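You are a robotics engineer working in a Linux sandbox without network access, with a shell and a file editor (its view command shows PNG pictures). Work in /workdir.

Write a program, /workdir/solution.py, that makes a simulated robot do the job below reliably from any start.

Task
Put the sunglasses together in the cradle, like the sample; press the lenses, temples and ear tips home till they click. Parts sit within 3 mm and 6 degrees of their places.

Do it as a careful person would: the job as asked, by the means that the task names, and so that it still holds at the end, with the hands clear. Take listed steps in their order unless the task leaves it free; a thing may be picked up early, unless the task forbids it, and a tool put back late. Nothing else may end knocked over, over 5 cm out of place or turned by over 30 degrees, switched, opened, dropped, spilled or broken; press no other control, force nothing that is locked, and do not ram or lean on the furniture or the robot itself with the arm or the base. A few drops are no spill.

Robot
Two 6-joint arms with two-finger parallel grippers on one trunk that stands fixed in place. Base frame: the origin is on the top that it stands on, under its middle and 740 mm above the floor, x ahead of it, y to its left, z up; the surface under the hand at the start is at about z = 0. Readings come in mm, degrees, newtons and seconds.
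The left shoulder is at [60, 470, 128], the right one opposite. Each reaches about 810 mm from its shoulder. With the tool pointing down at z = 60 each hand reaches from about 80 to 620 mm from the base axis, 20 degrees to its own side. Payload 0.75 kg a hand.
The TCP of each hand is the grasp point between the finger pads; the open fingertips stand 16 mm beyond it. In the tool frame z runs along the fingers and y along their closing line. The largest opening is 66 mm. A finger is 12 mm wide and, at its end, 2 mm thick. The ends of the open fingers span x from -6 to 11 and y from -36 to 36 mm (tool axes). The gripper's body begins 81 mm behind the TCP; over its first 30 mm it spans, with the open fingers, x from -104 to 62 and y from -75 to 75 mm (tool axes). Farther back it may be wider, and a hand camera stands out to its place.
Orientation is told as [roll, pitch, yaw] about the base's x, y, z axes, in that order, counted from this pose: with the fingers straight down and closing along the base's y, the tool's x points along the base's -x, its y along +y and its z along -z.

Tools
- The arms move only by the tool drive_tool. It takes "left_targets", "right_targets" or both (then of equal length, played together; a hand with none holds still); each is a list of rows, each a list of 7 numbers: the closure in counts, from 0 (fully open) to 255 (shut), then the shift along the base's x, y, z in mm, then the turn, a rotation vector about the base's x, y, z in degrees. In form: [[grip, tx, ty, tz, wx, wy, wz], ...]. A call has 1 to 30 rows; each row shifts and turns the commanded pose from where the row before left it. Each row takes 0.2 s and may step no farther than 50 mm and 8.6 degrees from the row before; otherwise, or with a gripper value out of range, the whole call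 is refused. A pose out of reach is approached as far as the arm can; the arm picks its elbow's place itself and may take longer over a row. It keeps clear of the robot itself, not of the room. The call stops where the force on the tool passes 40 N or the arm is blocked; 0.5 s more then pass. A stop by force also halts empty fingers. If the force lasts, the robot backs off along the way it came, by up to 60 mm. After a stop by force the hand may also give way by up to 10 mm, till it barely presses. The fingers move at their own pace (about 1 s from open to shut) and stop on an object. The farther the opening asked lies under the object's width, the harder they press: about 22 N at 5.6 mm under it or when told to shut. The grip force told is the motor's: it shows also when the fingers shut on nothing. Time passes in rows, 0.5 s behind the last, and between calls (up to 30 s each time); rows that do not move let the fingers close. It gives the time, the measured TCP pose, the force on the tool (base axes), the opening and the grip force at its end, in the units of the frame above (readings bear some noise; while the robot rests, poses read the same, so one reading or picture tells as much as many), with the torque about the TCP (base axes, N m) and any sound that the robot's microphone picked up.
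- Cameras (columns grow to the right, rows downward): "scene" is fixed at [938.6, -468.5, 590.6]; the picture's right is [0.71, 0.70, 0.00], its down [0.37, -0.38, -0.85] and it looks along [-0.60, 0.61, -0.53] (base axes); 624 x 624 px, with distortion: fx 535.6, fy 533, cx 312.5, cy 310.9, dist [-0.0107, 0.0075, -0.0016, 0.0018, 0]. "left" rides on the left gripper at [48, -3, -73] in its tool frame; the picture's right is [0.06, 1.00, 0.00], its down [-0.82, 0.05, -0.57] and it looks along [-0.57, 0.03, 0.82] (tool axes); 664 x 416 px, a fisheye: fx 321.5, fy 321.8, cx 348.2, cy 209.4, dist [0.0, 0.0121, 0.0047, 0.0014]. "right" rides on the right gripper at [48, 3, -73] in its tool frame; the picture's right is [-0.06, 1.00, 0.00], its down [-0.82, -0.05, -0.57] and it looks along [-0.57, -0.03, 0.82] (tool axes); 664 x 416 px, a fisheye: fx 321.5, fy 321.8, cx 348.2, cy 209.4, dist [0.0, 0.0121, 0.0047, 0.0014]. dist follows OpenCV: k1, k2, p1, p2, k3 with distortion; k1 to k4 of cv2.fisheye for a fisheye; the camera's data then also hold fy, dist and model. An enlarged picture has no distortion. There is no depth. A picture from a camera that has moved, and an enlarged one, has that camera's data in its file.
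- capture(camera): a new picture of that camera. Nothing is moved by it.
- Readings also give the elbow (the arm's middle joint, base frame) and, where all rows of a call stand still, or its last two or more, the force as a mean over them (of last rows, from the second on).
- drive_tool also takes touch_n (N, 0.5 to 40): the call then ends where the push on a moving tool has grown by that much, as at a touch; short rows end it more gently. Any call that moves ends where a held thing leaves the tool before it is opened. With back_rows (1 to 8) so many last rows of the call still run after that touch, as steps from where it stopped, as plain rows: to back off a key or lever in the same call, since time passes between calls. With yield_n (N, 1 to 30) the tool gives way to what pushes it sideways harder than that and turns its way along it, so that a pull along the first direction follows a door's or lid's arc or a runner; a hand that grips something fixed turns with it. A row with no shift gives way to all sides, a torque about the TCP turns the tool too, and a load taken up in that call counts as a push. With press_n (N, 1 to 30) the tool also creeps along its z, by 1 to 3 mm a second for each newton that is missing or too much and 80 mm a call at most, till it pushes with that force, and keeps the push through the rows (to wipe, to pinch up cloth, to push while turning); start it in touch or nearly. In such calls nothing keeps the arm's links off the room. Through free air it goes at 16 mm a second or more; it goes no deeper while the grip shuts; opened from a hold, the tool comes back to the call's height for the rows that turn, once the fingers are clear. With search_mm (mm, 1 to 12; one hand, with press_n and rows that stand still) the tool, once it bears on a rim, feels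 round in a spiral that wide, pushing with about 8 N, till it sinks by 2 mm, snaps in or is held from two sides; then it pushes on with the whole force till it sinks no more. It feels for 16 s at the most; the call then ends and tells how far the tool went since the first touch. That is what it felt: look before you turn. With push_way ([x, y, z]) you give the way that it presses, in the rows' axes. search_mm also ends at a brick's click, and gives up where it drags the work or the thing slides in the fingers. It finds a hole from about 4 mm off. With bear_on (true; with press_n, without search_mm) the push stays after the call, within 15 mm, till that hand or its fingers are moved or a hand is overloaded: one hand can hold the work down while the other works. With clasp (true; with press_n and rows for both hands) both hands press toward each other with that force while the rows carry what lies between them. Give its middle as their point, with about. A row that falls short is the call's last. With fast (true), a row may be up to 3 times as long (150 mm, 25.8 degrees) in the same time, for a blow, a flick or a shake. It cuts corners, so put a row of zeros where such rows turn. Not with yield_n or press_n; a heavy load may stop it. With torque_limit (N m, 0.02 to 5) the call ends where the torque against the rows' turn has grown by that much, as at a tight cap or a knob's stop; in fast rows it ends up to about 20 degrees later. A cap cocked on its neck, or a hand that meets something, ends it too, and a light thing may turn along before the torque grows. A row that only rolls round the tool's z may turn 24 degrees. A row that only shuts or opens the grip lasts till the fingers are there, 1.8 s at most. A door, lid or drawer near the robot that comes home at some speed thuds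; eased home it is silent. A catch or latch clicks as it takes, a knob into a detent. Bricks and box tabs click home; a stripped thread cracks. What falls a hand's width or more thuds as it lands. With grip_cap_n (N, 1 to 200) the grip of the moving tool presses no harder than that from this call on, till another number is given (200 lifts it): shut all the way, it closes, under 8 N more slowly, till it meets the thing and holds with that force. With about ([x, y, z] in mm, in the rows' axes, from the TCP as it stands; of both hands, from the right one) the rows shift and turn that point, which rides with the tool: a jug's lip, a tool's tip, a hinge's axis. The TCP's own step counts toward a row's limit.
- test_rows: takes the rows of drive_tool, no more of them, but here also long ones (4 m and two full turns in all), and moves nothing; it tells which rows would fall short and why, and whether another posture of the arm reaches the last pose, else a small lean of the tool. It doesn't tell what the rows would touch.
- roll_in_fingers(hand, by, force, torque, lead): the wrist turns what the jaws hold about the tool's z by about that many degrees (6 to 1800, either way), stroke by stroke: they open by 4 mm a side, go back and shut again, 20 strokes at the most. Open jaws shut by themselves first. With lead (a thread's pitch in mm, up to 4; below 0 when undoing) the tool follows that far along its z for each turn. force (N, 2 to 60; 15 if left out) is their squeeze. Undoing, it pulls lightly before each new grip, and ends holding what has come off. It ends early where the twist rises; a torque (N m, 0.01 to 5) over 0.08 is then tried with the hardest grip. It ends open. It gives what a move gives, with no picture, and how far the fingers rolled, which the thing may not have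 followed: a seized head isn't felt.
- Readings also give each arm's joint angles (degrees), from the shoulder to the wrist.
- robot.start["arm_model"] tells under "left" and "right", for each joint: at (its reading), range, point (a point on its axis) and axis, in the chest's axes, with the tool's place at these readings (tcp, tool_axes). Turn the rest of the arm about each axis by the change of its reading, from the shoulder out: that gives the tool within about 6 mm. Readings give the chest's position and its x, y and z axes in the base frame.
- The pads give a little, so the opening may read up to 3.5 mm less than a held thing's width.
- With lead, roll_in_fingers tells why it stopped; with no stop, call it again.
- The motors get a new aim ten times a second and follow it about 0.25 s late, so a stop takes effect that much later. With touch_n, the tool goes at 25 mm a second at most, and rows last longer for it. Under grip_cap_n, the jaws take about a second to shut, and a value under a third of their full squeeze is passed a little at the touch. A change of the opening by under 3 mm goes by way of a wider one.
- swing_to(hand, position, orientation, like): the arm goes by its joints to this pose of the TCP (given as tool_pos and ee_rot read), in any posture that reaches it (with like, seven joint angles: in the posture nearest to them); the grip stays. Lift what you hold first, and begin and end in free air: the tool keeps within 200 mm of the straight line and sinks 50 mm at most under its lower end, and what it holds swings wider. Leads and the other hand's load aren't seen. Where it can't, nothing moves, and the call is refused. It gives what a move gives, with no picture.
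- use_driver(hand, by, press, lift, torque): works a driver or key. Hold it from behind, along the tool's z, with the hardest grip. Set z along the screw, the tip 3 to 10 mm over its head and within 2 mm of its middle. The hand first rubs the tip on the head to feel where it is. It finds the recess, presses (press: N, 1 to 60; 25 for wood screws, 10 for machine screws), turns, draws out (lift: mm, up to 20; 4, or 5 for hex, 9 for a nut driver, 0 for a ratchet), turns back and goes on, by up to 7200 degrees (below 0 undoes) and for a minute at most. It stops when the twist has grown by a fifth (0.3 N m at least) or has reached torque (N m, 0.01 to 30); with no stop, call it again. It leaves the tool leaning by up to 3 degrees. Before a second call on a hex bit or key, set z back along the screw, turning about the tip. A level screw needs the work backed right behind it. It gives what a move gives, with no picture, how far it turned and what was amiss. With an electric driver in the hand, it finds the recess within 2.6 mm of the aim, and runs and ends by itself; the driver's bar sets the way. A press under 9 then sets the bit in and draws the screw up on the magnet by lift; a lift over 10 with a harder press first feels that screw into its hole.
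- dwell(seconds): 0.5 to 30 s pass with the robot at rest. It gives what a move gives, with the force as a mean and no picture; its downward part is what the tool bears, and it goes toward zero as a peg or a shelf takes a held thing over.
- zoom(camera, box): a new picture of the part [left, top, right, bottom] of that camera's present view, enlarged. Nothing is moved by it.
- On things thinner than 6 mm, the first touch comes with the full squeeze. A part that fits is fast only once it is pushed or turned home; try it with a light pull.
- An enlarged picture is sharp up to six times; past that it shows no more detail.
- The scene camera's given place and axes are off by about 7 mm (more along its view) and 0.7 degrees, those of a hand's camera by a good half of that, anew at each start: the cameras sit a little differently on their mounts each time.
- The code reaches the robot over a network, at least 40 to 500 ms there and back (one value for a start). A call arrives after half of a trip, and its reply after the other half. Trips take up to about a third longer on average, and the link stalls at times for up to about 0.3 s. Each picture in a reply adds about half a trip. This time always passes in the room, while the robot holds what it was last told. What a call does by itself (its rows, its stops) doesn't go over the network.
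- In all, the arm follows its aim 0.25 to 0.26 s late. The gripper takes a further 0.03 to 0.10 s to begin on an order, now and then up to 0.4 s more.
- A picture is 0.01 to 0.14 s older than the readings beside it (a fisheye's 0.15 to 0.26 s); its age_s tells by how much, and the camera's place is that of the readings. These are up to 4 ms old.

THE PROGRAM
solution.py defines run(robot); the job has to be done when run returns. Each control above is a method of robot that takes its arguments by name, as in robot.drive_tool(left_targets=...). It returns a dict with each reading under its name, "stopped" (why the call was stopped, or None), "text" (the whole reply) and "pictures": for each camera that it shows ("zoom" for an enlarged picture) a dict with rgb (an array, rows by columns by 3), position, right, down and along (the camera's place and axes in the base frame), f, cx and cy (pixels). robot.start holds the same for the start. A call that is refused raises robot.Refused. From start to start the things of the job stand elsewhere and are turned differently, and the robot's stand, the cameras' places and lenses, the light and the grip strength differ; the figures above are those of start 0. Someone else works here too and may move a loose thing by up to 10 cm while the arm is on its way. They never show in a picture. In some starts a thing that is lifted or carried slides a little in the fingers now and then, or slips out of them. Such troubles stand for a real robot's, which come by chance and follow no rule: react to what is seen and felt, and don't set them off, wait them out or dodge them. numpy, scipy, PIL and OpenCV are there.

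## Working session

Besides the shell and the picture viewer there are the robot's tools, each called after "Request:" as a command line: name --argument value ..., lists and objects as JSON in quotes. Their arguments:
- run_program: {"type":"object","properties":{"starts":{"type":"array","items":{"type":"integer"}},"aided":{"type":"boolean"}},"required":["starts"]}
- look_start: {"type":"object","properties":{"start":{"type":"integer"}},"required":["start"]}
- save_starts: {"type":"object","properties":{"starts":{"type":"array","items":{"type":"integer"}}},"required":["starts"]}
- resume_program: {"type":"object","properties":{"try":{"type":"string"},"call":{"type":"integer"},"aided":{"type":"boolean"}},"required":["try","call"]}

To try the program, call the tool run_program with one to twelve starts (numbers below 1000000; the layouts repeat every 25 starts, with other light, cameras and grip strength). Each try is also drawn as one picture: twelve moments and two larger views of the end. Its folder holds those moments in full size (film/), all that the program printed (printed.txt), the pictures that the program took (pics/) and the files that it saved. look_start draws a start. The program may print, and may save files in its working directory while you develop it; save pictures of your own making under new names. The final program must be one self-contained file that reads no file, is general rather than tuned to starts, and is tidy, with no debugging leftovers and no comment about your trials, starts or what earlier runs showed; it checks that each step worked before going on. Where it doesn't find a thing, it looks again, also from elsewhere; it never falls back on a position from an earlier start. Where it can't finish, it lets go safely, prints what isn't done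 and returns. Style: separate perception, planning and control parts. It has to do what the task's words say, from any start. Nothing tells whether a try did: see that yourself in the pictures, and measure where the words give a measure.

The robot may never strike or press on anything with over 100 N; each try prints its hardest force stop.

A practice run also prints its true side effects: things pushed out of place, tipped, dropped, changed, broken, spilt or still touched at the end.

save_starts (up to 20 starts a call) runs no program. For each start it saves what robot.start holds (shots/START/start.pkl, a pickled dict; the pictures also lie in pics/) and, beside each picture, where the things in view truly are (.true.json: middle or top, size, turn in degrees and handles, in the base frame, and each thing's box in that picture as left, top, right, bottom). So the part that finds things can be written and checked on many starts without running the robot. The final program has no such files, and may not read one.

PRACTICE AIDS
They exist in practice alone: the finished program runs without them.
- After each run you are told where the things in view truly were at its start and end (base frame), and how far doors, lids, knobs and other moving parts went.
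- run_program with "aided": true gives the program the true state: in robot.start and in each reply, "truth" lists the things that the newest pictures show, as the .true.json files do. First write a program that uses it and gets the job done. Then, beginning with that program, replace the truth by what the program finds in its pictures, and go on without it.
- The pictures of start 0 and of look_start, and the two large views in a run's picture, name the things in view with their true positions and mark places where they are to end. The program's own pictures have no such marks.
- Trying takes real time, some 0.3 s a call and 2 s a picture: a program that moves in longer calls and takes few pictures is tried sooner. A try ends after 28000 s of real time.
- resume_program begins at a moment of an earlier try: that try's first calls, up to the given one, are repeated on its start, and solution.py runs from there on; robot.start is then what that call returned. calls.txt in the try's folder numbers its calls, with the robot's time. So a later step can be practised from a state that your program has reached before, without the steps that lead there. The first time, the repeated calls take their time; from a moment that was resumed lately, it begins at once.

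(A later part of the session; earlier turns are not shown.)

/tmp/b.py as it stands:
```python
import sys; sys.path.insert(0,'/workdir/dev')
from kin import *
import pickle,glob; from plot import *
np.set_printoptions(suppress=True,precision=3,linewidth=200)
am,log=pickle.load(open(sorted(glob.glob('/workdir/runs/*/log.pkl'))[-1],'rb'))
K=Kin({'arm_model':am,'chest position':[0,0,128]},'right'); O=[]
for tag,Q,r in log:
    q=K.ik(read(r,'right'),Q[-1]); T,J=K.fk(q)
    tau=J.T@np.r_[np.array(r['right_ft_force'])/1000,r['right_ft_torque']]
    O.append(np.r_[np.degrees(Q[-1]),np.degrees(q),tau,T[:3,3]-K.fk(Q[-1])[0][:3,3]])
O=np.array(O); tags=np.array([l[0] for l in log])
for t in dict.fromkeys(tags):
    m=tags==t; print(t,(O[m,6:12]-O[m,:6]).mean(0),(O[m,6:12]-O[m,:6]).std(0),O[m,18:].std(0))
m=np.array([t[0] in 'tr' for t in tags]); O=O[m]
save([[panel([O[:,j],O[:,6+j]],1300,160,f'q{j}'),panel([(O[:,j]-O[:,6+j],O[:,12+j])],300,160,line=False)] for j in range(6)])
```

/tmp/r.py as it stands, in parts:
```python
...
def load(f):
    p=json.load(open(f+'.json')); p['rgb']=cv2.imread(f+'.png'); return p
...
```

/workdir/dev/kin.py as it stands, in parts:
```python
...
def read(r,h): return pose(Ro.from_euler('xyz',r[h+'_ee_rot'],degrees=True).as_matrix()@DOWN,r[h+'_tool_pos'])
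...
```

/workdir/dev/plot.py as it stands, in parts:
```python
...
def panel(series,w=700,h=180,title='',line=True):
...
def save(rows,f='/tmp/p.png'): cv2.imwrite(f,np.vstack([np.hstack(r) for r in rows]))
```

View /tmp/m.jpg

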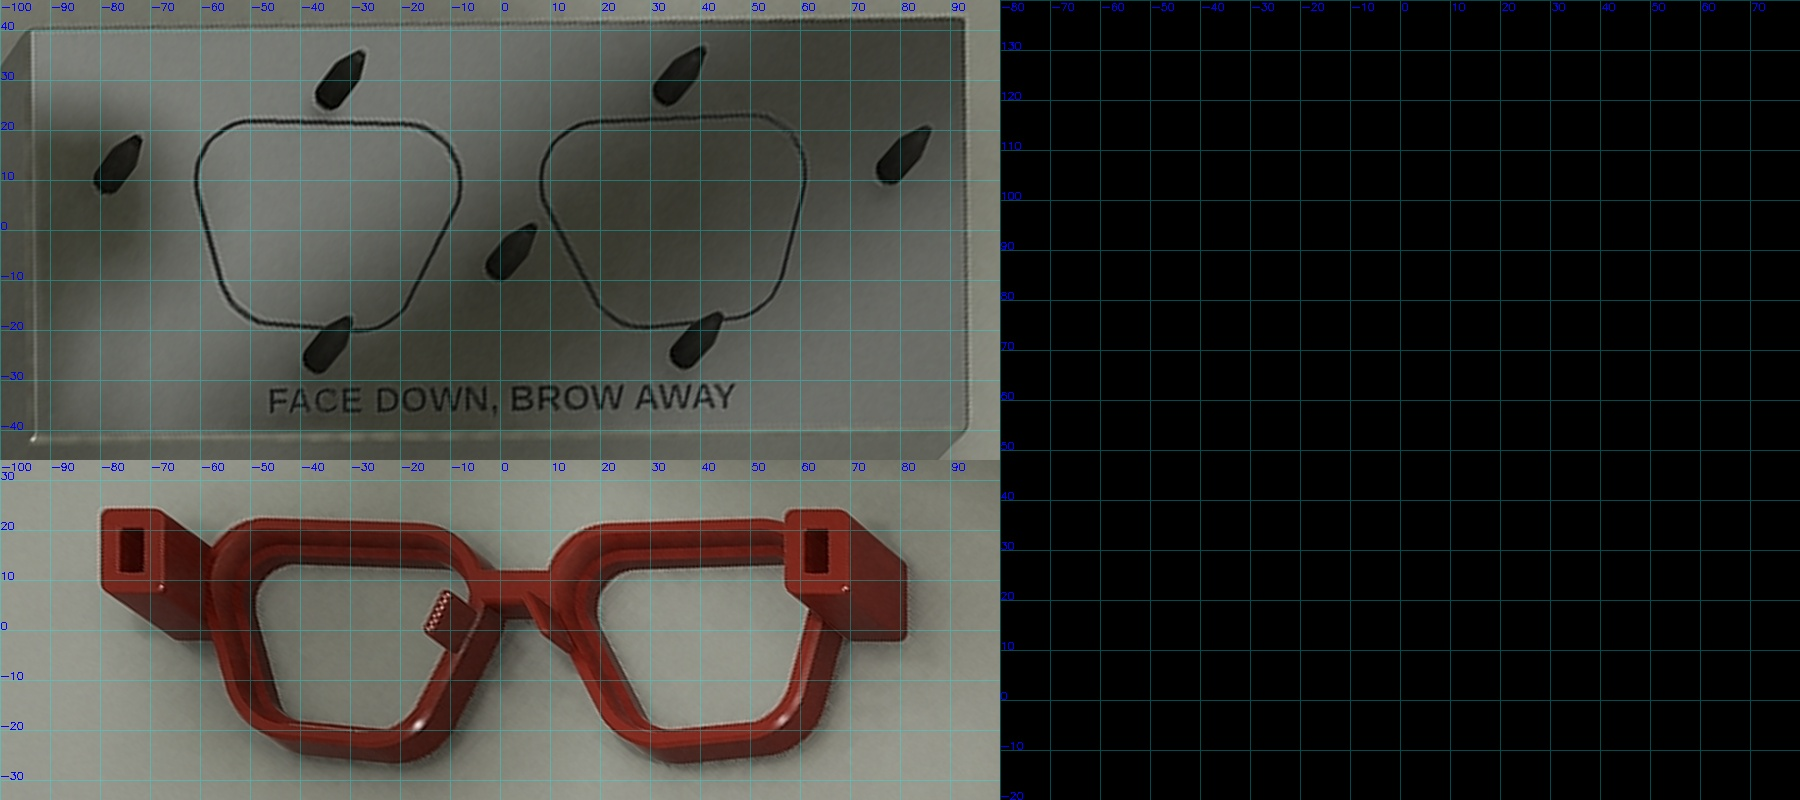

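```bash
cd /workdir; mkdir -p src; cat > src/a_geometry.py <<'E'
import cv2
import numpy as np
from scipy.spatial.transform import Rotation

# ======================================================================================
# Geometry. Lengths are in mm, angles in radians, poses are 4 x 4 matrices.
# ======================================================================================

DEG = np.pi / 180
X, Y, Z = np.eye(3)


def turn(vector):
    """Rotation matrix of a rotation vector."""
    return cv2.Rodrigues(np.asarray(vector, float))[0]


def turn_vector(matrix):
    """Rotation vector of a rotation matrix."""
    skew = np.array([matrix[2, 1] - matrix[1, 2], matrix[0, 2] - matrix[2, 0], matrix[1, 0] - matrix[0, 1]]) / 2
    sine, cosine = norm(skew), (matrix[0, 0] + matrix[1, 1] + matrix[2, 2] - 1) / 2
    if cosine < -0.9:
        return Rotation.from_matrix(matrix[:3, :3]).as_rotvec()
    return skew if sine < 1e-9 else skew * np.arctan2(sine, cosine) / sine


def pose(rotation=None, position=None):
    result = np.eye(4)
    if rotation is not None:
        result[:3, :3] = rotation
    if position is not None:
        result[:3, 3] = position
    return result


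def flat_pose(x, y, z, yaw):
    return pose(turn(Z * yaw), (x, y, z))


def inverse(frame):
    return pose(frame[:3, :3].T, -frame[:3, :3].T @ frame[:3, 3])


def carry(frame, points):
    """Points given in a frame, in that frame's parent."""
    return np.asarray(points, float) @ frame[:3, :3].T + frame[:3, 3]


def shifted(frame, shift):
    return pose(frame[:3, :3], frame[:3, 3] + shift)


def nudged(frame, twist):
    """The frame shifted and turned along its own axes."""
    return frame @ pose(turn(twist[3:]), twist[:3])


def difference(goal, frame):
    """Shift and turn, in the parent's axes, that take a frame to a goal."""
    return np.r_[goal[:3, 3] - frame[:3, 3], turn_vector(goal[:3, :3] @ frame[:3, :3].T)]


def norm(vector):
    return float(np.sqrt(np.dot(vector, vector)))


def unit(vectors):
    return vectors / np.maximum(np.linalg.norm(vectors, axis=-1, keepdims=True), 1e-12)


def wrapped(angle):
    return (angle + np.pi) % (2 * np.pi) - np.pi


def yaw_of(frame):
    return np.arctan2(frame[1, 0], frame[0, 0])


def tilt_of(frame):
    return np.arccos(np.clip(frame[2, 2], -1, 1))


E
cat > src/d_edges.py <<'E'
class Picture:
    """A camera picture with its lens model."""

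    def __init__(self, data):
        self.rgb = np.ascontiguousarray(data["rgb"], np.float32)
        self.focal = np.array([data["f"], data.get("fy", data["f"])], float)
        self.centre = np.array([data["cx"], data["cy"]], float)
        self.model = data.get("model", "pinhole")
        self.dist = np.array(data.get("dist", np.zeros(5)), float)
        self.told_pose = pose(Rotation.from_matrix(np.c_[data["right"], data["down"], data["along"]]).as_matrix(),
                              data["position"])
        self.size = np.array(self.rgb.shape[1::-1])

    def project(self, points):
        """Pixels of points in the camera's frame."""
        flat = points[..., :2] / np.maximum(points[..., 2:], 1e-3)
        square = (flat ** 2).sum(-1, keepdims=True)
        k = self.dist
        if self.model == "fisheye":
            radius = np.sqrt(square) + 1e-9
            angle = np.arctan(radius)
            flat = flat * angle / radius * np.polyval([k[3], k[2], k[1], k[0], 1], angle ** 2)
        elif self.model == "radial":
            skew = np.array([k[3], k[2]])
            flat = flat * (np.polyval([k[4], k[1], k[0], 1], square) + 2 * (flat @ skew)[..., None]) + square * skew
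        return flat * self.focal + self.centre

    def holds(self, pixels, margin=0):
        return ((pixels >= margin) & (pixels <= self.size - 1 - margin)).all(-1)

    def colours(self, pixels):
        return cv2.remap(self.rgb, pixels.astype(np.float32), None, cv2.INTER_LINEAR, borderMode=cv2.BORDER_REPLICATE)


def redness(rgb):
    """High on the red parts, low on the lenses, near 0 on grey and cream in any light."""
    log = np.log(rgb + 12)
    return log[..., 0] + 0.6 * log[..., 2] - 1.6 * log[..., 1]


def darkness(rgb):
    return -np.log(rgb.max(-1) + 12)


def greenness(rgb):
    return -redness(rgb) - 0.3 * np.log(rgb[..., 0] + 12)


def visible_outlines(picture, placed, spacing=6.0):
    """Sample points on the outlines that the picture should show of the (shape, pose in the camera) pairs.

    Gives for each pair the points in the shape's frame, the outward normals in the picture and the colours.
    """
    drawn, corners, pixels, edges = [], [], [], []
    for number, (shape, where) in enumerate(placed):
        seen = carry(where, shape.points)
        spots = np.clip(picture.project(seen), -2e4, 2e4).astype(np.float32)
        found = [np.zeros((0, 3), int)]
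        for first, last, colour in shape.solids:
            if seen[first:last, 2].min() > 4:
                hull = first + cv2.convexHull(spots[first:last], returnPoints=False).ravel()
                drawn.append((norm(seen[first:last].mean(0)), number * 8 + colour, spots[hull]))
                if colour != PLAIN:
                    found.append(np.c_[hull, np.r_[hull[1:], hull[0]], np.full(len(hull), colour)])
        for first, last, colour in shape.lines:
            if seen[first] @ where[:3, 2] < -0.2 * norm(seen[first]):
                ring = np.arange(first, last)
                found.append(np.c_[np.roll(ring, -1), ring, np.full(len(ring), colour)])
        corners.append(seen)
        pixels.append(spots)
        edges.append(np.vstack(found))
    labels = np.zeros(picture.rgb.shape[:2], np.uint8)
    for _, label, hull in sorted(drawn, key=lambda solid: -solid[0]):
        cv2.fillConvexPoly(labels, np.round(hull * 8).astype(np.int32), int(label), shift=3)

    def label_at(spots):
        spots = np.clip(np.round(spots).astype(int), 0, picture.size - 1)
        return labels[spots[:, 1], spots[:, 0]]

    outlines = []
    for number, ((shape, _), spots, edge) in enumerate(zip(placed, pixels, edges)):
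        along = spots[edge[:, 1]] - spots[edge[:, 0]]
        lengths = np.minimum(np.linalg.norm(along, axis=1), 3000)
        ends = np.cumsum(lengths)
        marks = np.arange(spacing / 2, ends[-1] if len(ends) else 0, spacing)
        which = np.minimum(np.searchsorted(ends, marks), len(ends) - 1)
        share = 1 - (ends[which] - marks) / lengths[which]
        first, second, colour = edge[which].T
        points = shape.points[first] + share[:, None] * (shape.points[second] - shape.points[first])
        spot = picture.project(carry(placed[number][1], points))
        normal = unit(along[which, ::-1] * [1, -1])
        inner, outer, beyond = (label_at(spot + normal * step) for step in (-1.5, 2, 5))
        solid = (inner == number * 8 + colour) & (outer % 8 != colour) & (beyond % 8 != colour)
        line = (inner // 8 == number) & (inner % 8 != BLACK) & (inner == beyond) & (inner == label_at(spot - 5 * normal))
        keep = np.where(colour >= STROKE, line, solid) & picture.holds(spot, 6)
        outlines.append((points[keep], normal[keep], colour[keep], (first[keep], second[keep], share[keep])))
    return outlines


def find_edges(picture, spots, normals, colours, reach):
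    """How far along each normal the picture shows an edge of that colour, and whether it shows one."""
    span = int(np.ceil(reach.max())) + 6
    steps = np.arange(-span, span + 1)
    track = spots[:, None] + steps[None, :, None] * normals[:, None]
    aside = (normals[:, ::-1] * [1, -1])[:, None]
    rgb = sum(picture.colours(track + aside * step) for step in (-1.3, 0, 1.3)) / 3
    kind = colours[:, None]
    level = np.where(kind == RED, redness(rgb), np.where(kind == GREEN, greenness(rgb), darkness(rgb)))
    step_height = cv2.filter2D(level, -1, np.array([[0.2, 0.4, 0.4, 0, -0.4, -0.4, -0.2]]))
    stroke_depth = np.minimum(level - np.roll(level, 4, 1), level - np.roll(level, -4, 1))
    strength = np.where(kind == STROKE, 1.5 * stroke_depth, np.where(kind == STEEL, np.abs(step_height), step_height))
    peak = (strength >= np.roll(strength, 1, 1)) & (strength >= np.roll(strength, -1, 1))
    near = steps / (reach[:, None] + 1)
    score = np.tanh(strength / 0.45) * (1 - 0.5 * near ** 2) * (np.abs(near) <= 1) * peak
    best, rows = score.argmax(1).clip(5, 2 * span - 5), np.arange(len(spots))
    found = (score[rows, best] > 0) & (strength[rows, best] > 0.16)

    window = rgb[rows[:, None], best[:, None] + np.arange(-5, 6)]
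    contrast = window[:, 1:3].mean(1) - window[:, 8:10].mean(1)
    slope = np.maximum(np.einsum("nsc,nc->ns", window[:, 1:-2] - window[:, 2:-1], contrast), 0)
    slope = np.maximum(slope - 0.25 * slope.max(1, keepdims=True), 0)
    fine = slope @ np.arange(-3.5, 4) / (slope.sum(1) + 1e-9)
    grey = window.mean(2)
    dip = np.maximum(np.minimum(grey[:, :1], grey[:, -1:]) - grey, 0) ** 2
    fine = np.where(colours == STROKE, dip @ np.arange(-5, 6) / (dip.sum(1) + 1e-9), fine)
    return steps[best] + fine, found


E
cat > dev/shapes0.py <<'E'
PLAIN, RED, GREEN, BLACK, STEEL, STROKE, HOLLOW = range(1, 8)
class Shape:
    def __init__(self, solids, lines=()):
        pieces = list(solids) + list(lines)
        ends = np.cumsum([0] + [len(points) for points, _ in pieces])
        spans = [(ends[i], ends[i + 1], colour) for i, (_, colour) in enumerate(pieces)]
        self.points = np.vstack([points for points, _ in pieces])
        self.solids, self.lines = spans[:len(solids)], spans[len(solids):]
def rounded(circles, grow=0.0, n=7):
    c=np.asarray(circles,float); d=np.roll(c,-1,0)-c
    a=np.arctan2(d[:,1],d[:,0])-np.arccos(-d[:,2]/np.hypot(d[:,0],d[:,1]))
    a0=np.roll(a,1); ang=a0[:,None]+((a-a0)%(2*np.pi))[:,None]*np.linspace(0,1,n)
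    return (c[:,None,:2]+(c[:,None,2:]+grow)*np.stack([np.cos(ang),np.sin(ang)],-1)).reshape(-1,2)
def at_z(o,z): return np.c_[o,np.full(len(o),z)]
def stack(*layers): return np.vstack([at_z(o,z) for o,z in layers])
def disc(x,y,r,n=16):
    a=np.arange(n)*2*np.pi/n; return np.c_[x+r*np.cos(a),y+r*np.sin(a)]
def oblong(x,y,a,b,r,n=4): return rounded([(x+(a-r)*i,y+(b-r)*j,r) for i,j in((1,1),(-1,1),(-1,-1),(1,-1))],0,n)
def mirror(pieces): return list(pieces)+[((p*[-1,1,1])[::-1],c) for p,c in pieces]
def ring(inner,outer,z0,z1,col):
    n=len(inner)
    return [(stack(*[(np.vstack([inner[[i-1,i]],outer[[i-1,i]]]),z) for z in(z0,z1)]),col) for i in range(n)]
P0=dict(c0x=50,c0y=11.7,c0r=11,c1x=19.5,c1y=10,c1r=11.5,c2x=29,c2y=-9,c2r=11,c3x=45.5,c3y=-7.3,c3r=11,
  p0y=-7,p1x=33.8,p1y=27.5,p2x=36.7,p2y=-25.2,p3x=78.5,p3y=11.3,pr=3,ph1=5.5,ph2=9,pr2=1.1,
  ro=2,ri=-1.4,rl=-3.6,rh=5.5,lh=1.5,bx=68.7,by=11,ba=6.3,bb=8.3,bh=13,br=1.5,ha=2.3,hb=4.3,gy=10,gb=2.5,gz0=1,gz1=5,
  nx=9,ny=0,na=0.48,nl=4,nt=1,nz0=4,nz1=11,lo=-1.8,le=1.0)
def circ(p): return [(p[f'c{i}x'],p[f'c{i}y'],p[f'c{i}r']) for i in range(4)]
def cradle(p):
    pin=lambda x,y:(stack((disc(x,y,p['pr']),0),(disc(x,y,p['pr']),p['ph1']),(disc(x,y,p['pr2']),p['ph2'])),BLACK)
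    s=[pin(0,p['p0y'])]+mirror([pin(p[f'p{i}x'],p[f'p{i}y']) for i in(1,2,3)])
    return Shape(s,mirror([(at_z(rounded(circ(p)),0),STROKE)]))
def frame(p):
    c=circ(p); o,i,l=rounded(c,p['ro']),rounded(c,p['ri']),rounded(c,p['rl'])
    b=oblong(p['bx'],p['by'],p['ba'],p['bb'],p['br']); b2=oblong(p['bx'],p['by'],p['ba']-.3,p['bb']-.3,p['br']-.3)
    n=oblong(0,0,p['nt'],p['nl'],0.6)@turn(Z*p['na'])[:2,:2].T+[p['nx'],p['ny']]
    g=oblong(0,p['gy'],8,p['gb'],0.1,2)
    s=mirror(ring(i,o,0,p['rh'],RED)+ring(l,o,0,p['lh'],RED)+[(stack((b2,0),(b,.3),(b,p['bh']-.3),(b2,p['bh'])),RED),(stack((n,p['nz0']),(n,p['nz1'])),RED)])+[(stack((g,p['gz0']),(g,p['gz1'])),RED)]
    return Shape(s,mirror([(at_z(oblong(p['bx'],p['by'],p['ha'],p['hb'],0.05,2),p['bh']),HOLLOW)]))
def lens(p,side):
    c=circ(p); e=p['le']
    v=stack(*[(rounded(c,p['lo']-e*(1-np.cos(a))),5-e+e*np.sin(a)) for a in (0,.5,1,1.57)])
    return Shape([(v*[side,1,1],GREEN)])
E
cat > dev/fitlib.py <<'E'
import sys,pickle,json,glob
for f in ('src/a_geometry.py','dev/shapes0.py','src/d_edges.py'): exec(open('/workdir/'+f).read())
np.set_printoptions(suppress=True,precision=2,linewidth=200)
def loadpic(f):
    p=json.load(open(f+'.json')); p['rgb']=cv2.imread(f+'.png')[:,:,::-1]; return Picture(p)
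def measure(pic,shape,M,reach):
    pts,n,col,idx=visible_outlines(pic,[(shape,M)],4)[0]
    u=pic.project(carry(M,pts))
    if len(u)==0: return None
    d,ok=find_edges(pic,u,n,col,np.full(len(u),float(reach)))
    return pts,n,col,idx,u+n*d[:,None],ok,u
def pjac(pic,M,pts,n):
    u=pic.project(carry(M,pts)); J=[]
    for k in range(6):
        e=np.zeros(6); e[k]=1e-3 if k<3 else 1e-5
        J.append(((pic.project(carry(nudged(M,e),pts))-u)*n).sum(1)/e[k])
    return u,np.array(J).T
def track(pic,shape,M,reaches=(60,40,25,15,10,6,4,3),sig=(10,10,10,.1,.1,.1)):
    for reach in reaches:
        m=measure(pic,shape,M,reach)
        if m is None: return M,0,9
        pts,n,col,idx,t,ok,_=m
        for it in range(4):
            u,J=pjac(pic,M,pts,n); r=((t-u)*n).sum(1); w=ok/(1+(r/(reach/(2+it)))**2)**2/reach**2
            M=nudged(M,np.linalg.solve(J.T@(J*w[:,None])+np.diag(1/np.array(sig)**2),J.T@(w*r)))
    return M,(ok&(abs(r)<1.5)).mean(),np.median(abs(r[ok]))
def overlay(pic,shape,M,reach=4,s=1):
    im=cv2.resize(pic.rgb[:,:,::-1].astype(np.uint8),None,fx=s,fy=s,interpolation=cv2.INTER_CUBIC); m=measure(pic,shape,M,reach)
    if m:
      for u,t,ok in zip(m[6],m[4],m[5]):
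        a=(u+.5)*s-.5; b=a+(t-u)*s*5*ok
        cv2.line(im,tuple((a*8).astype(int)),tuple((b*8).astype(int)),(0,255,255),1,cv2.LINE_AA,3)
        cv2.circle(im,tuple((a*8).astype(int)),6,(255,255,0) if ok else (255,0,255),-1,cv2.LINE_AA,3)
    return im
def sheet(ims,cols,sz,f='/tmp/m.jpg'):
    ims=[cv2.resize(i,(sz,int(sz*ims[0].shape[0]/ims[0].shape[1])),interpolation=cv2.INTER_AREA) for i in ims]
    while len(ims)%cols: ims.append(ims[0]*0)
    cv2.imwrite(f,np.vstack([np.hstack(ims[i:i+cols]) for i in range(0,len(ims),cols)]))
def fit_shape(views,p,free,reaches=(8,6,4,3,3),prior=3.0):
    """views: [pic, maker, M]"""
    p=dict(p); p0=dict(p)
    for reach in reaches:
        H=np.eye(len(free))/prior**2; g=np.array([p0[k]-p[k] for k in free])/prior**2; back=[]; R=[]
        cache={}
        for v in views:
            pic,mk,M=v
            if mk not in cache: cache[mk]=(mk(p),[mk({**p,k:p[k]+1e-3}).points for k in free])
            sh,alt=cache[mk]; M=v[2]=track(pic,sh,M,(reach,))[0]
            pts,n,col,(a,b,s),t,ok,_=measure(pic,sh,M,reach); u,J=pjac(pic,M,pts,n); r=((t-u)*n).sum(1); w=ok/(1+(r/(reach/3))**2)**2
            A=np.array([((pic.project(carry(M,V[a]+s[:,None]*(V[b]-V[a])))-u)*n).sum(1)/1e-3 for V in alt]).T
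            Hp=np.linalg.inv(J.T@(J*w[:,None])+np.diag([1e-2]*3+[100]*3)); B=A.T@(J*w[:,None])
            H+=A.T@(A*w[:,None])-B@Hp@B.T; g+=A.T@(w*r)-B@Hp@J.T@(w*r); back.append((Hp@J.T@(w*r),Hp@B.T)); R.append(r[ok])
        d=np.linalg.solve(H,g)
        for k,x in zip(free,d): p[k]+=x
        for v,(a,b) in zip(views,back): v[2]=nudged(v[2],a-b@d)
        print('reach',reach,'med',np.median(abs(np.concatenate(R))).round(3))
    sd=np.sqrt(np.diag(np.linalg.inv(H)))
    print(', '.join(f'{k}={p[k]:.2f}'+(f'(±{s:.1f})' if s>.1 else '') for k,s in zip(free,sd)))
    return p
def align(pic,shape,M,feat):
    """coarse: shift by mask correlation (camera rotation)"""
    m=np.zeros(pic.rgb.shape[:2],np.float32); u=pic.project(carry(M,shape.points)); off=pic.size/2-u.mean(0)
    if np.ptp(u,axis=0).max()>700: off*=0
    for a,b,c in shape.solids: cv2.fillConvexPoly(m,cv2.convexHull((u[a:b]+off).astype(np.int32)),1)
    m=cv2.GaussianBlur(m,(0,0),3)-cv2.GaussianBlur(m,(0,0),12); F=feat(pic.rgb); F=F-cv2.GaussianBlur(F,(0,0),25)
    c=cv2.matchTemplate(cv2.copyMakeBorder(F,250,250,250,250,cv2.BORDER_CONSTANT,value=0),m,cv2.TM_CCORR)
    d=np.array(cv2.minMaxLoc(c)[3])-250+off
    c0=np.clip(u.mean(0),0,pic.size); a=unit(np.r_[(c0-pic.centre)/pic.focal,1]); b=unit(np.r_[(c0+d-pic.centre)/pic.focal,1])
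    return pose(turn(np.cross(a,b)))@M
E
cat > /tmp/f.py <<'E'
exec(open('/workdir/dev/fitlib.py').read())
L=pickle.load(open('/workdir/runs/005_start19/log.pkl','rb'))
XC=flat_pose(277,-45,12,-163*DEG); XF=flat_pose(443,-30,0,112*DEG)@pose(None,[0,-1,0])
lensL=lambda p:lens(p,-1); lensR=lambda p:lens(p,1)
views=[];nl=0
def add(pic,mk,Xo,feat):
    sh=mk(P0); M=align(pic,sh,inverse(pic.told_pose)@Xo,feat); M,a,b=track(pic,sh,M,(30,25,15,10,6,4)); print(len(views),round(a,2),round(b,2),end=' | ')
    views.append([pic,mk,M])
blob=lambda rgb:cv2.morphologyEx(darkness(rgb),cv2.MORPH_TOPHAT,np.ones((31,31)))
for d in L:
    pic=Picture(d)
    if d['name']=='cradle': add(pic,cradle,XC,blob)
    if d['name'] in('frame','rim'): add(pic,frame,XF,redness)
    if d['name']=='lens':
        nl+=1
        add(pic,*((lensL,flat_pose(305,-211,16,96*DEG)@pose(None,[34.5,-1,0])) if nl<4 else (lensR,flat_pose(315,-299,16,96*DEG)@pose(None,[-34.5,-1,0]))),lambda r:-redness(r))
d='/workdir/runs/003_start19/pics/'
add(loadpic(d+'001_zoom'),cradle,XC,blob); add(loadpic(d+'002_zoom'),frame,XF,redness)
p=fit_shape(views,P0,[k for k in P0 if k not in('p3x','p3y','nz0')],(10,8,6,4,3,3))
pickle.dump(p,open('/workdir/dev/p1.pkl','wb'))
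sheet([overlay(pic,mk(p),M) for pic,mk,M in [views[i] for i in (1,5,10,12,14,19)]],3,664)
E
python3 /tmp/f.py
```

```text
0 0.95 0.4 | 1 0.94 0.48 | 2 0.84 0.41 | 3 0.94 0.43 | 4 0.67 0.88 | 5 0.71 0.86 | 6 0.71 0.89 | 7 0.7 0.89 | 8 0.7 0.89 | 9 0.39 0.72 | 10 0.5 0.93 | 11 0.57 0.63 | 12 0.81 0.43 | 13 0.94 0.26 | 14 0.68 0.5 | 15 0.81 0.24 | 16 0.87 0.29 | 17 0.8 0.26 | 18 0.81 0.25 | 19 0.78 0.58 | reach 10 med 0.758
reach 8 med 0.375
reach 6 med 0.342
reach 4 med 0.264
reach 3 med 0.232
reach 3 med 0.219
c0x=49.63, c0y=10.54, c0r=11.68, c1x=19.49, c1y=9.64, c1r=11.63, c2x=28.77, c2y=-8.38, c2r=11.63, c3x=45.24, c3y=-6.95, c3r=11.48, p0y=-7.11, p1x=33.89, p1y=27.64, p2x=36.86, p2y=-25.19, pr=2.96, ph1=3.43(±0.2), ph2=6.71(±0.4), pr2=1.21(±0.3), ro=1.73, ri=-1.11, rl=-3.72, rh=4.78, lh=-0.06, bx=68.22, by=11.14, ba=6.38, bb=8.27, bh=11.80, br=1.74, ha=2.50, hb=4.58, gy=10.31, gb=3.35, gz0=2.61(±0.3), gz1=3.66(±0.3), nx=10.37, ny=1.31, na=0.46, nl=4.96, nt=1.36, nz1=8.72(±0.1), lo=-1.77, le=0.51(±0.2)
```

View /tmp/m.jpg

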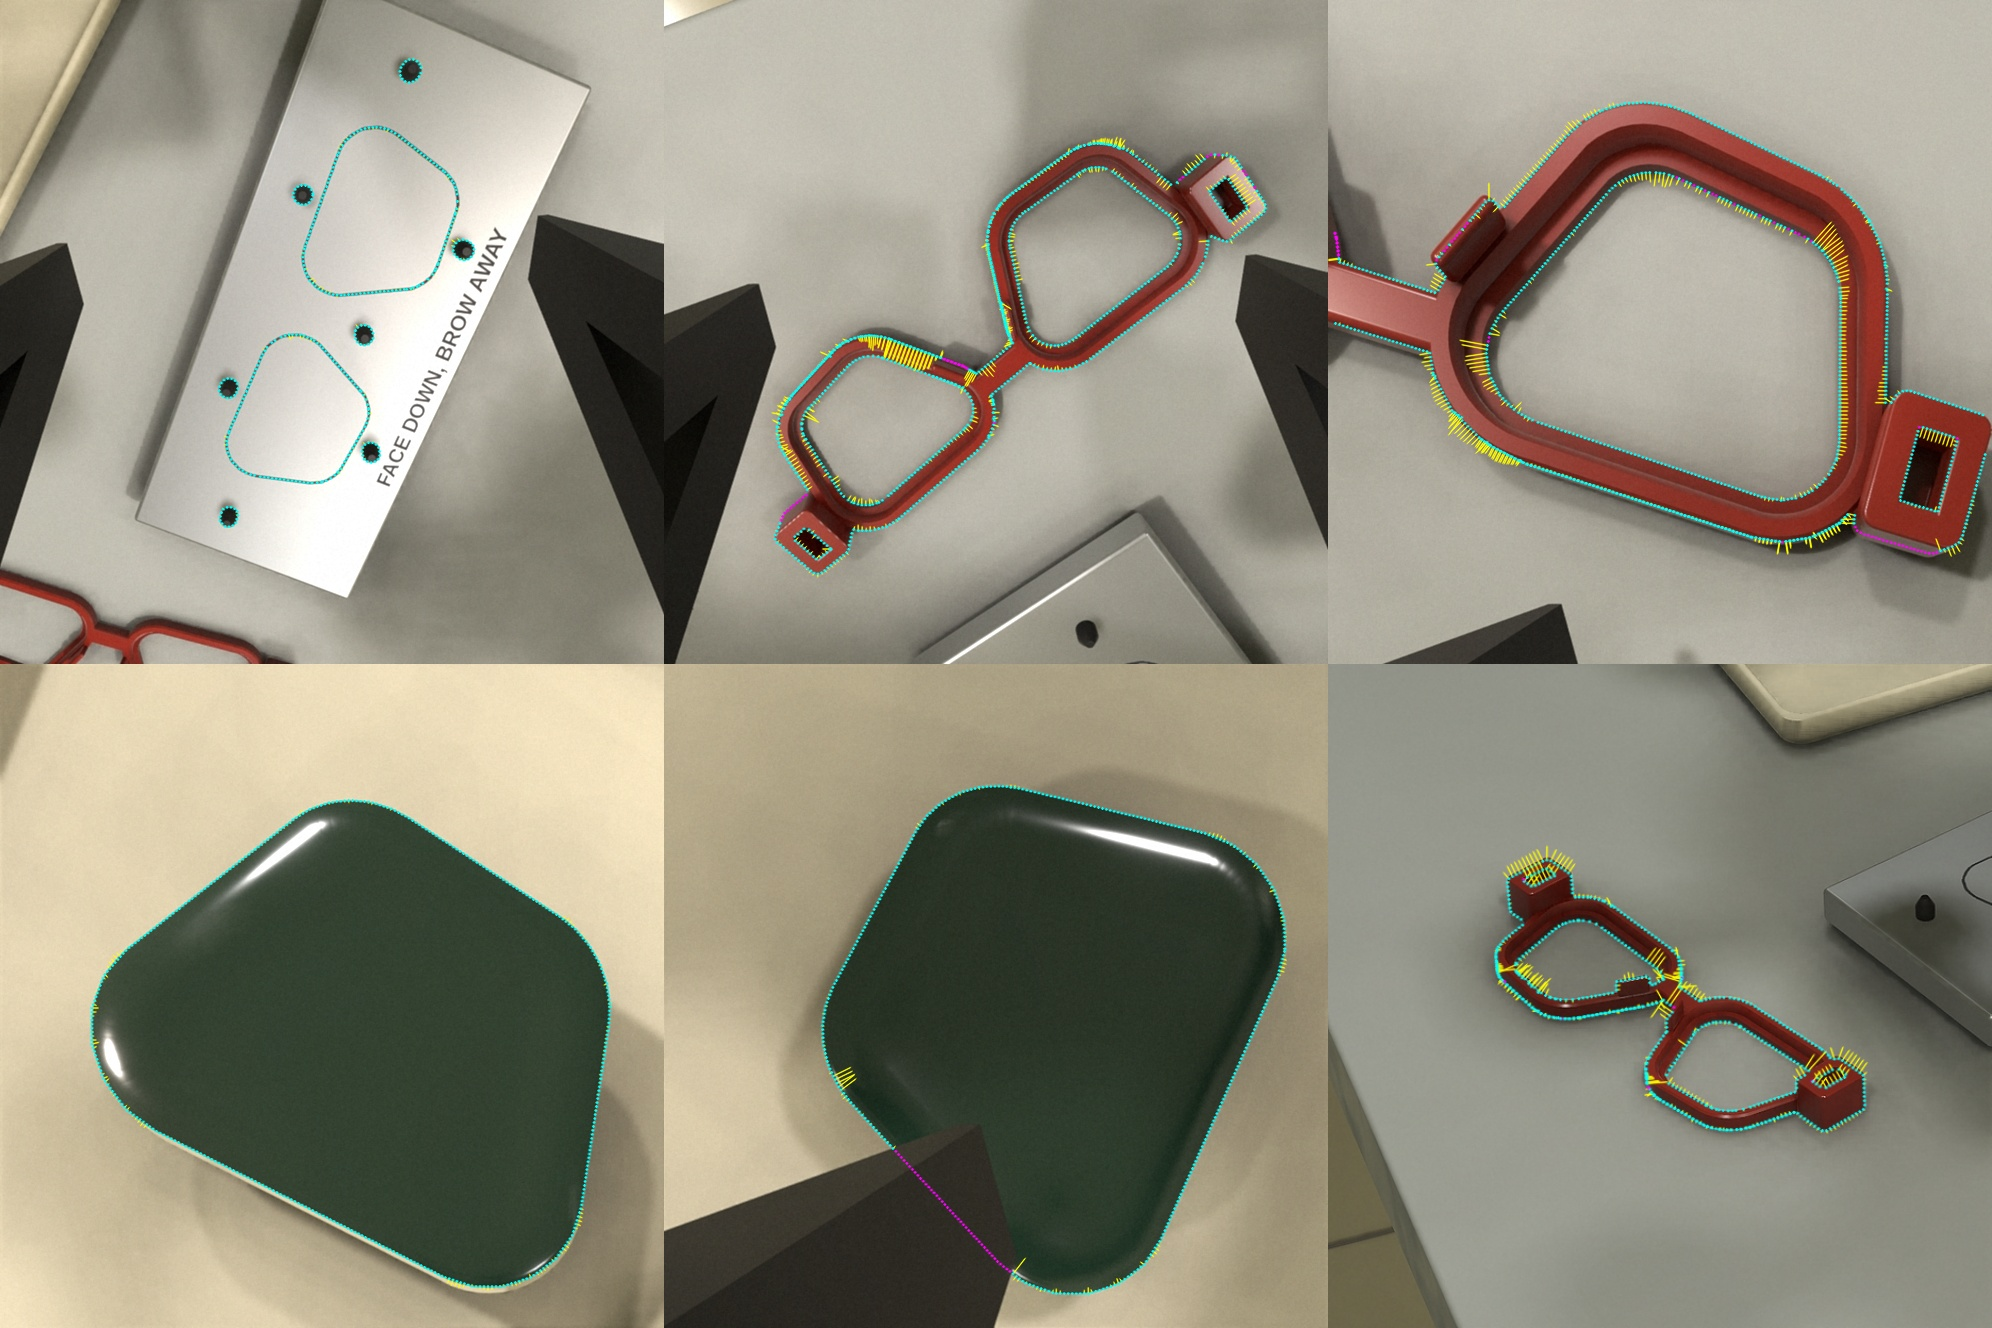

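```bash
cd /workdir; d=runs/005_start19; python3 - <<'E'
import cv2,numpy as np
d='/workdir/runs/005_start19/pics/'
ims=[(255*(cv2.imread(d+f'0{k}_zoom.png')/255)**0.5).astype(np.uint8) for k in (68,71,73,77,79,80)]
cv2.imwrite('/tmp/m.jpg',np.vstack([np.hstack(ims[:3]),np.hstack(ims[3:])]))
E
```

```text
(no output)
```

View /tmp/m.jpg

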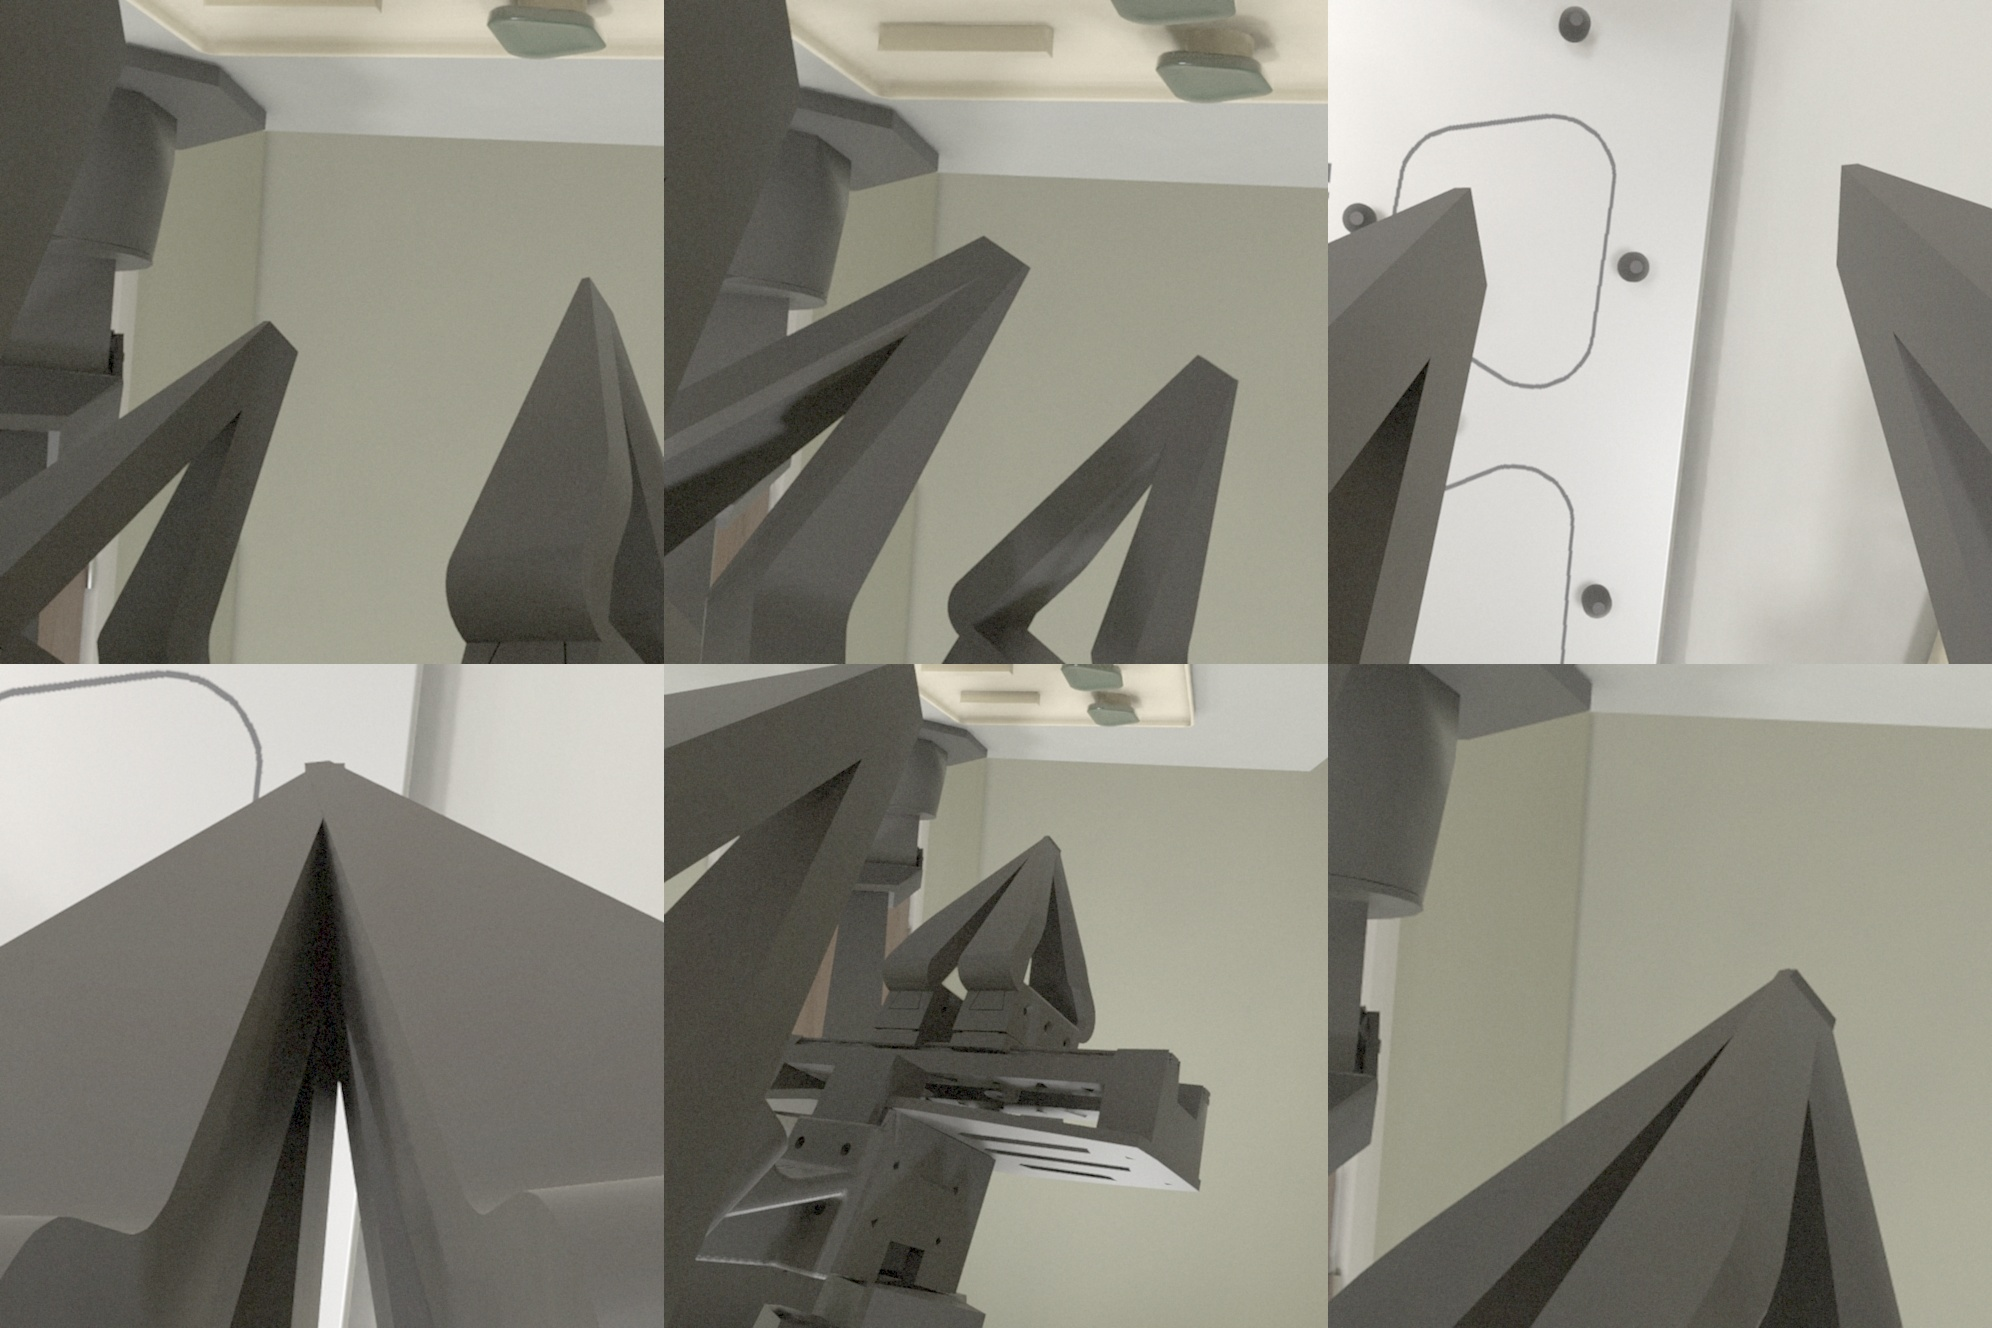

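```bash
cd /workdir; sed -i '/^for t in dict/,$d' /tmp/b.py; cat >> /tmp/b.py <<'E'
m=np.array([t[0] in 'tr' for t in tags]); O=O[m]; O=O[60:]
e=O[:,6:12]-O[:,:6]; e-=e.mean(0)
save([[panel([e[:,j],O[:,12+j]/k],1800,230,f'q{j}-aim (blue), tau/{k} (red)')] for j,k in ((1,2),(2,4),(4,2),(5,.2))])
E
python3 /tmp/b.py
```

```text
(no output)
```

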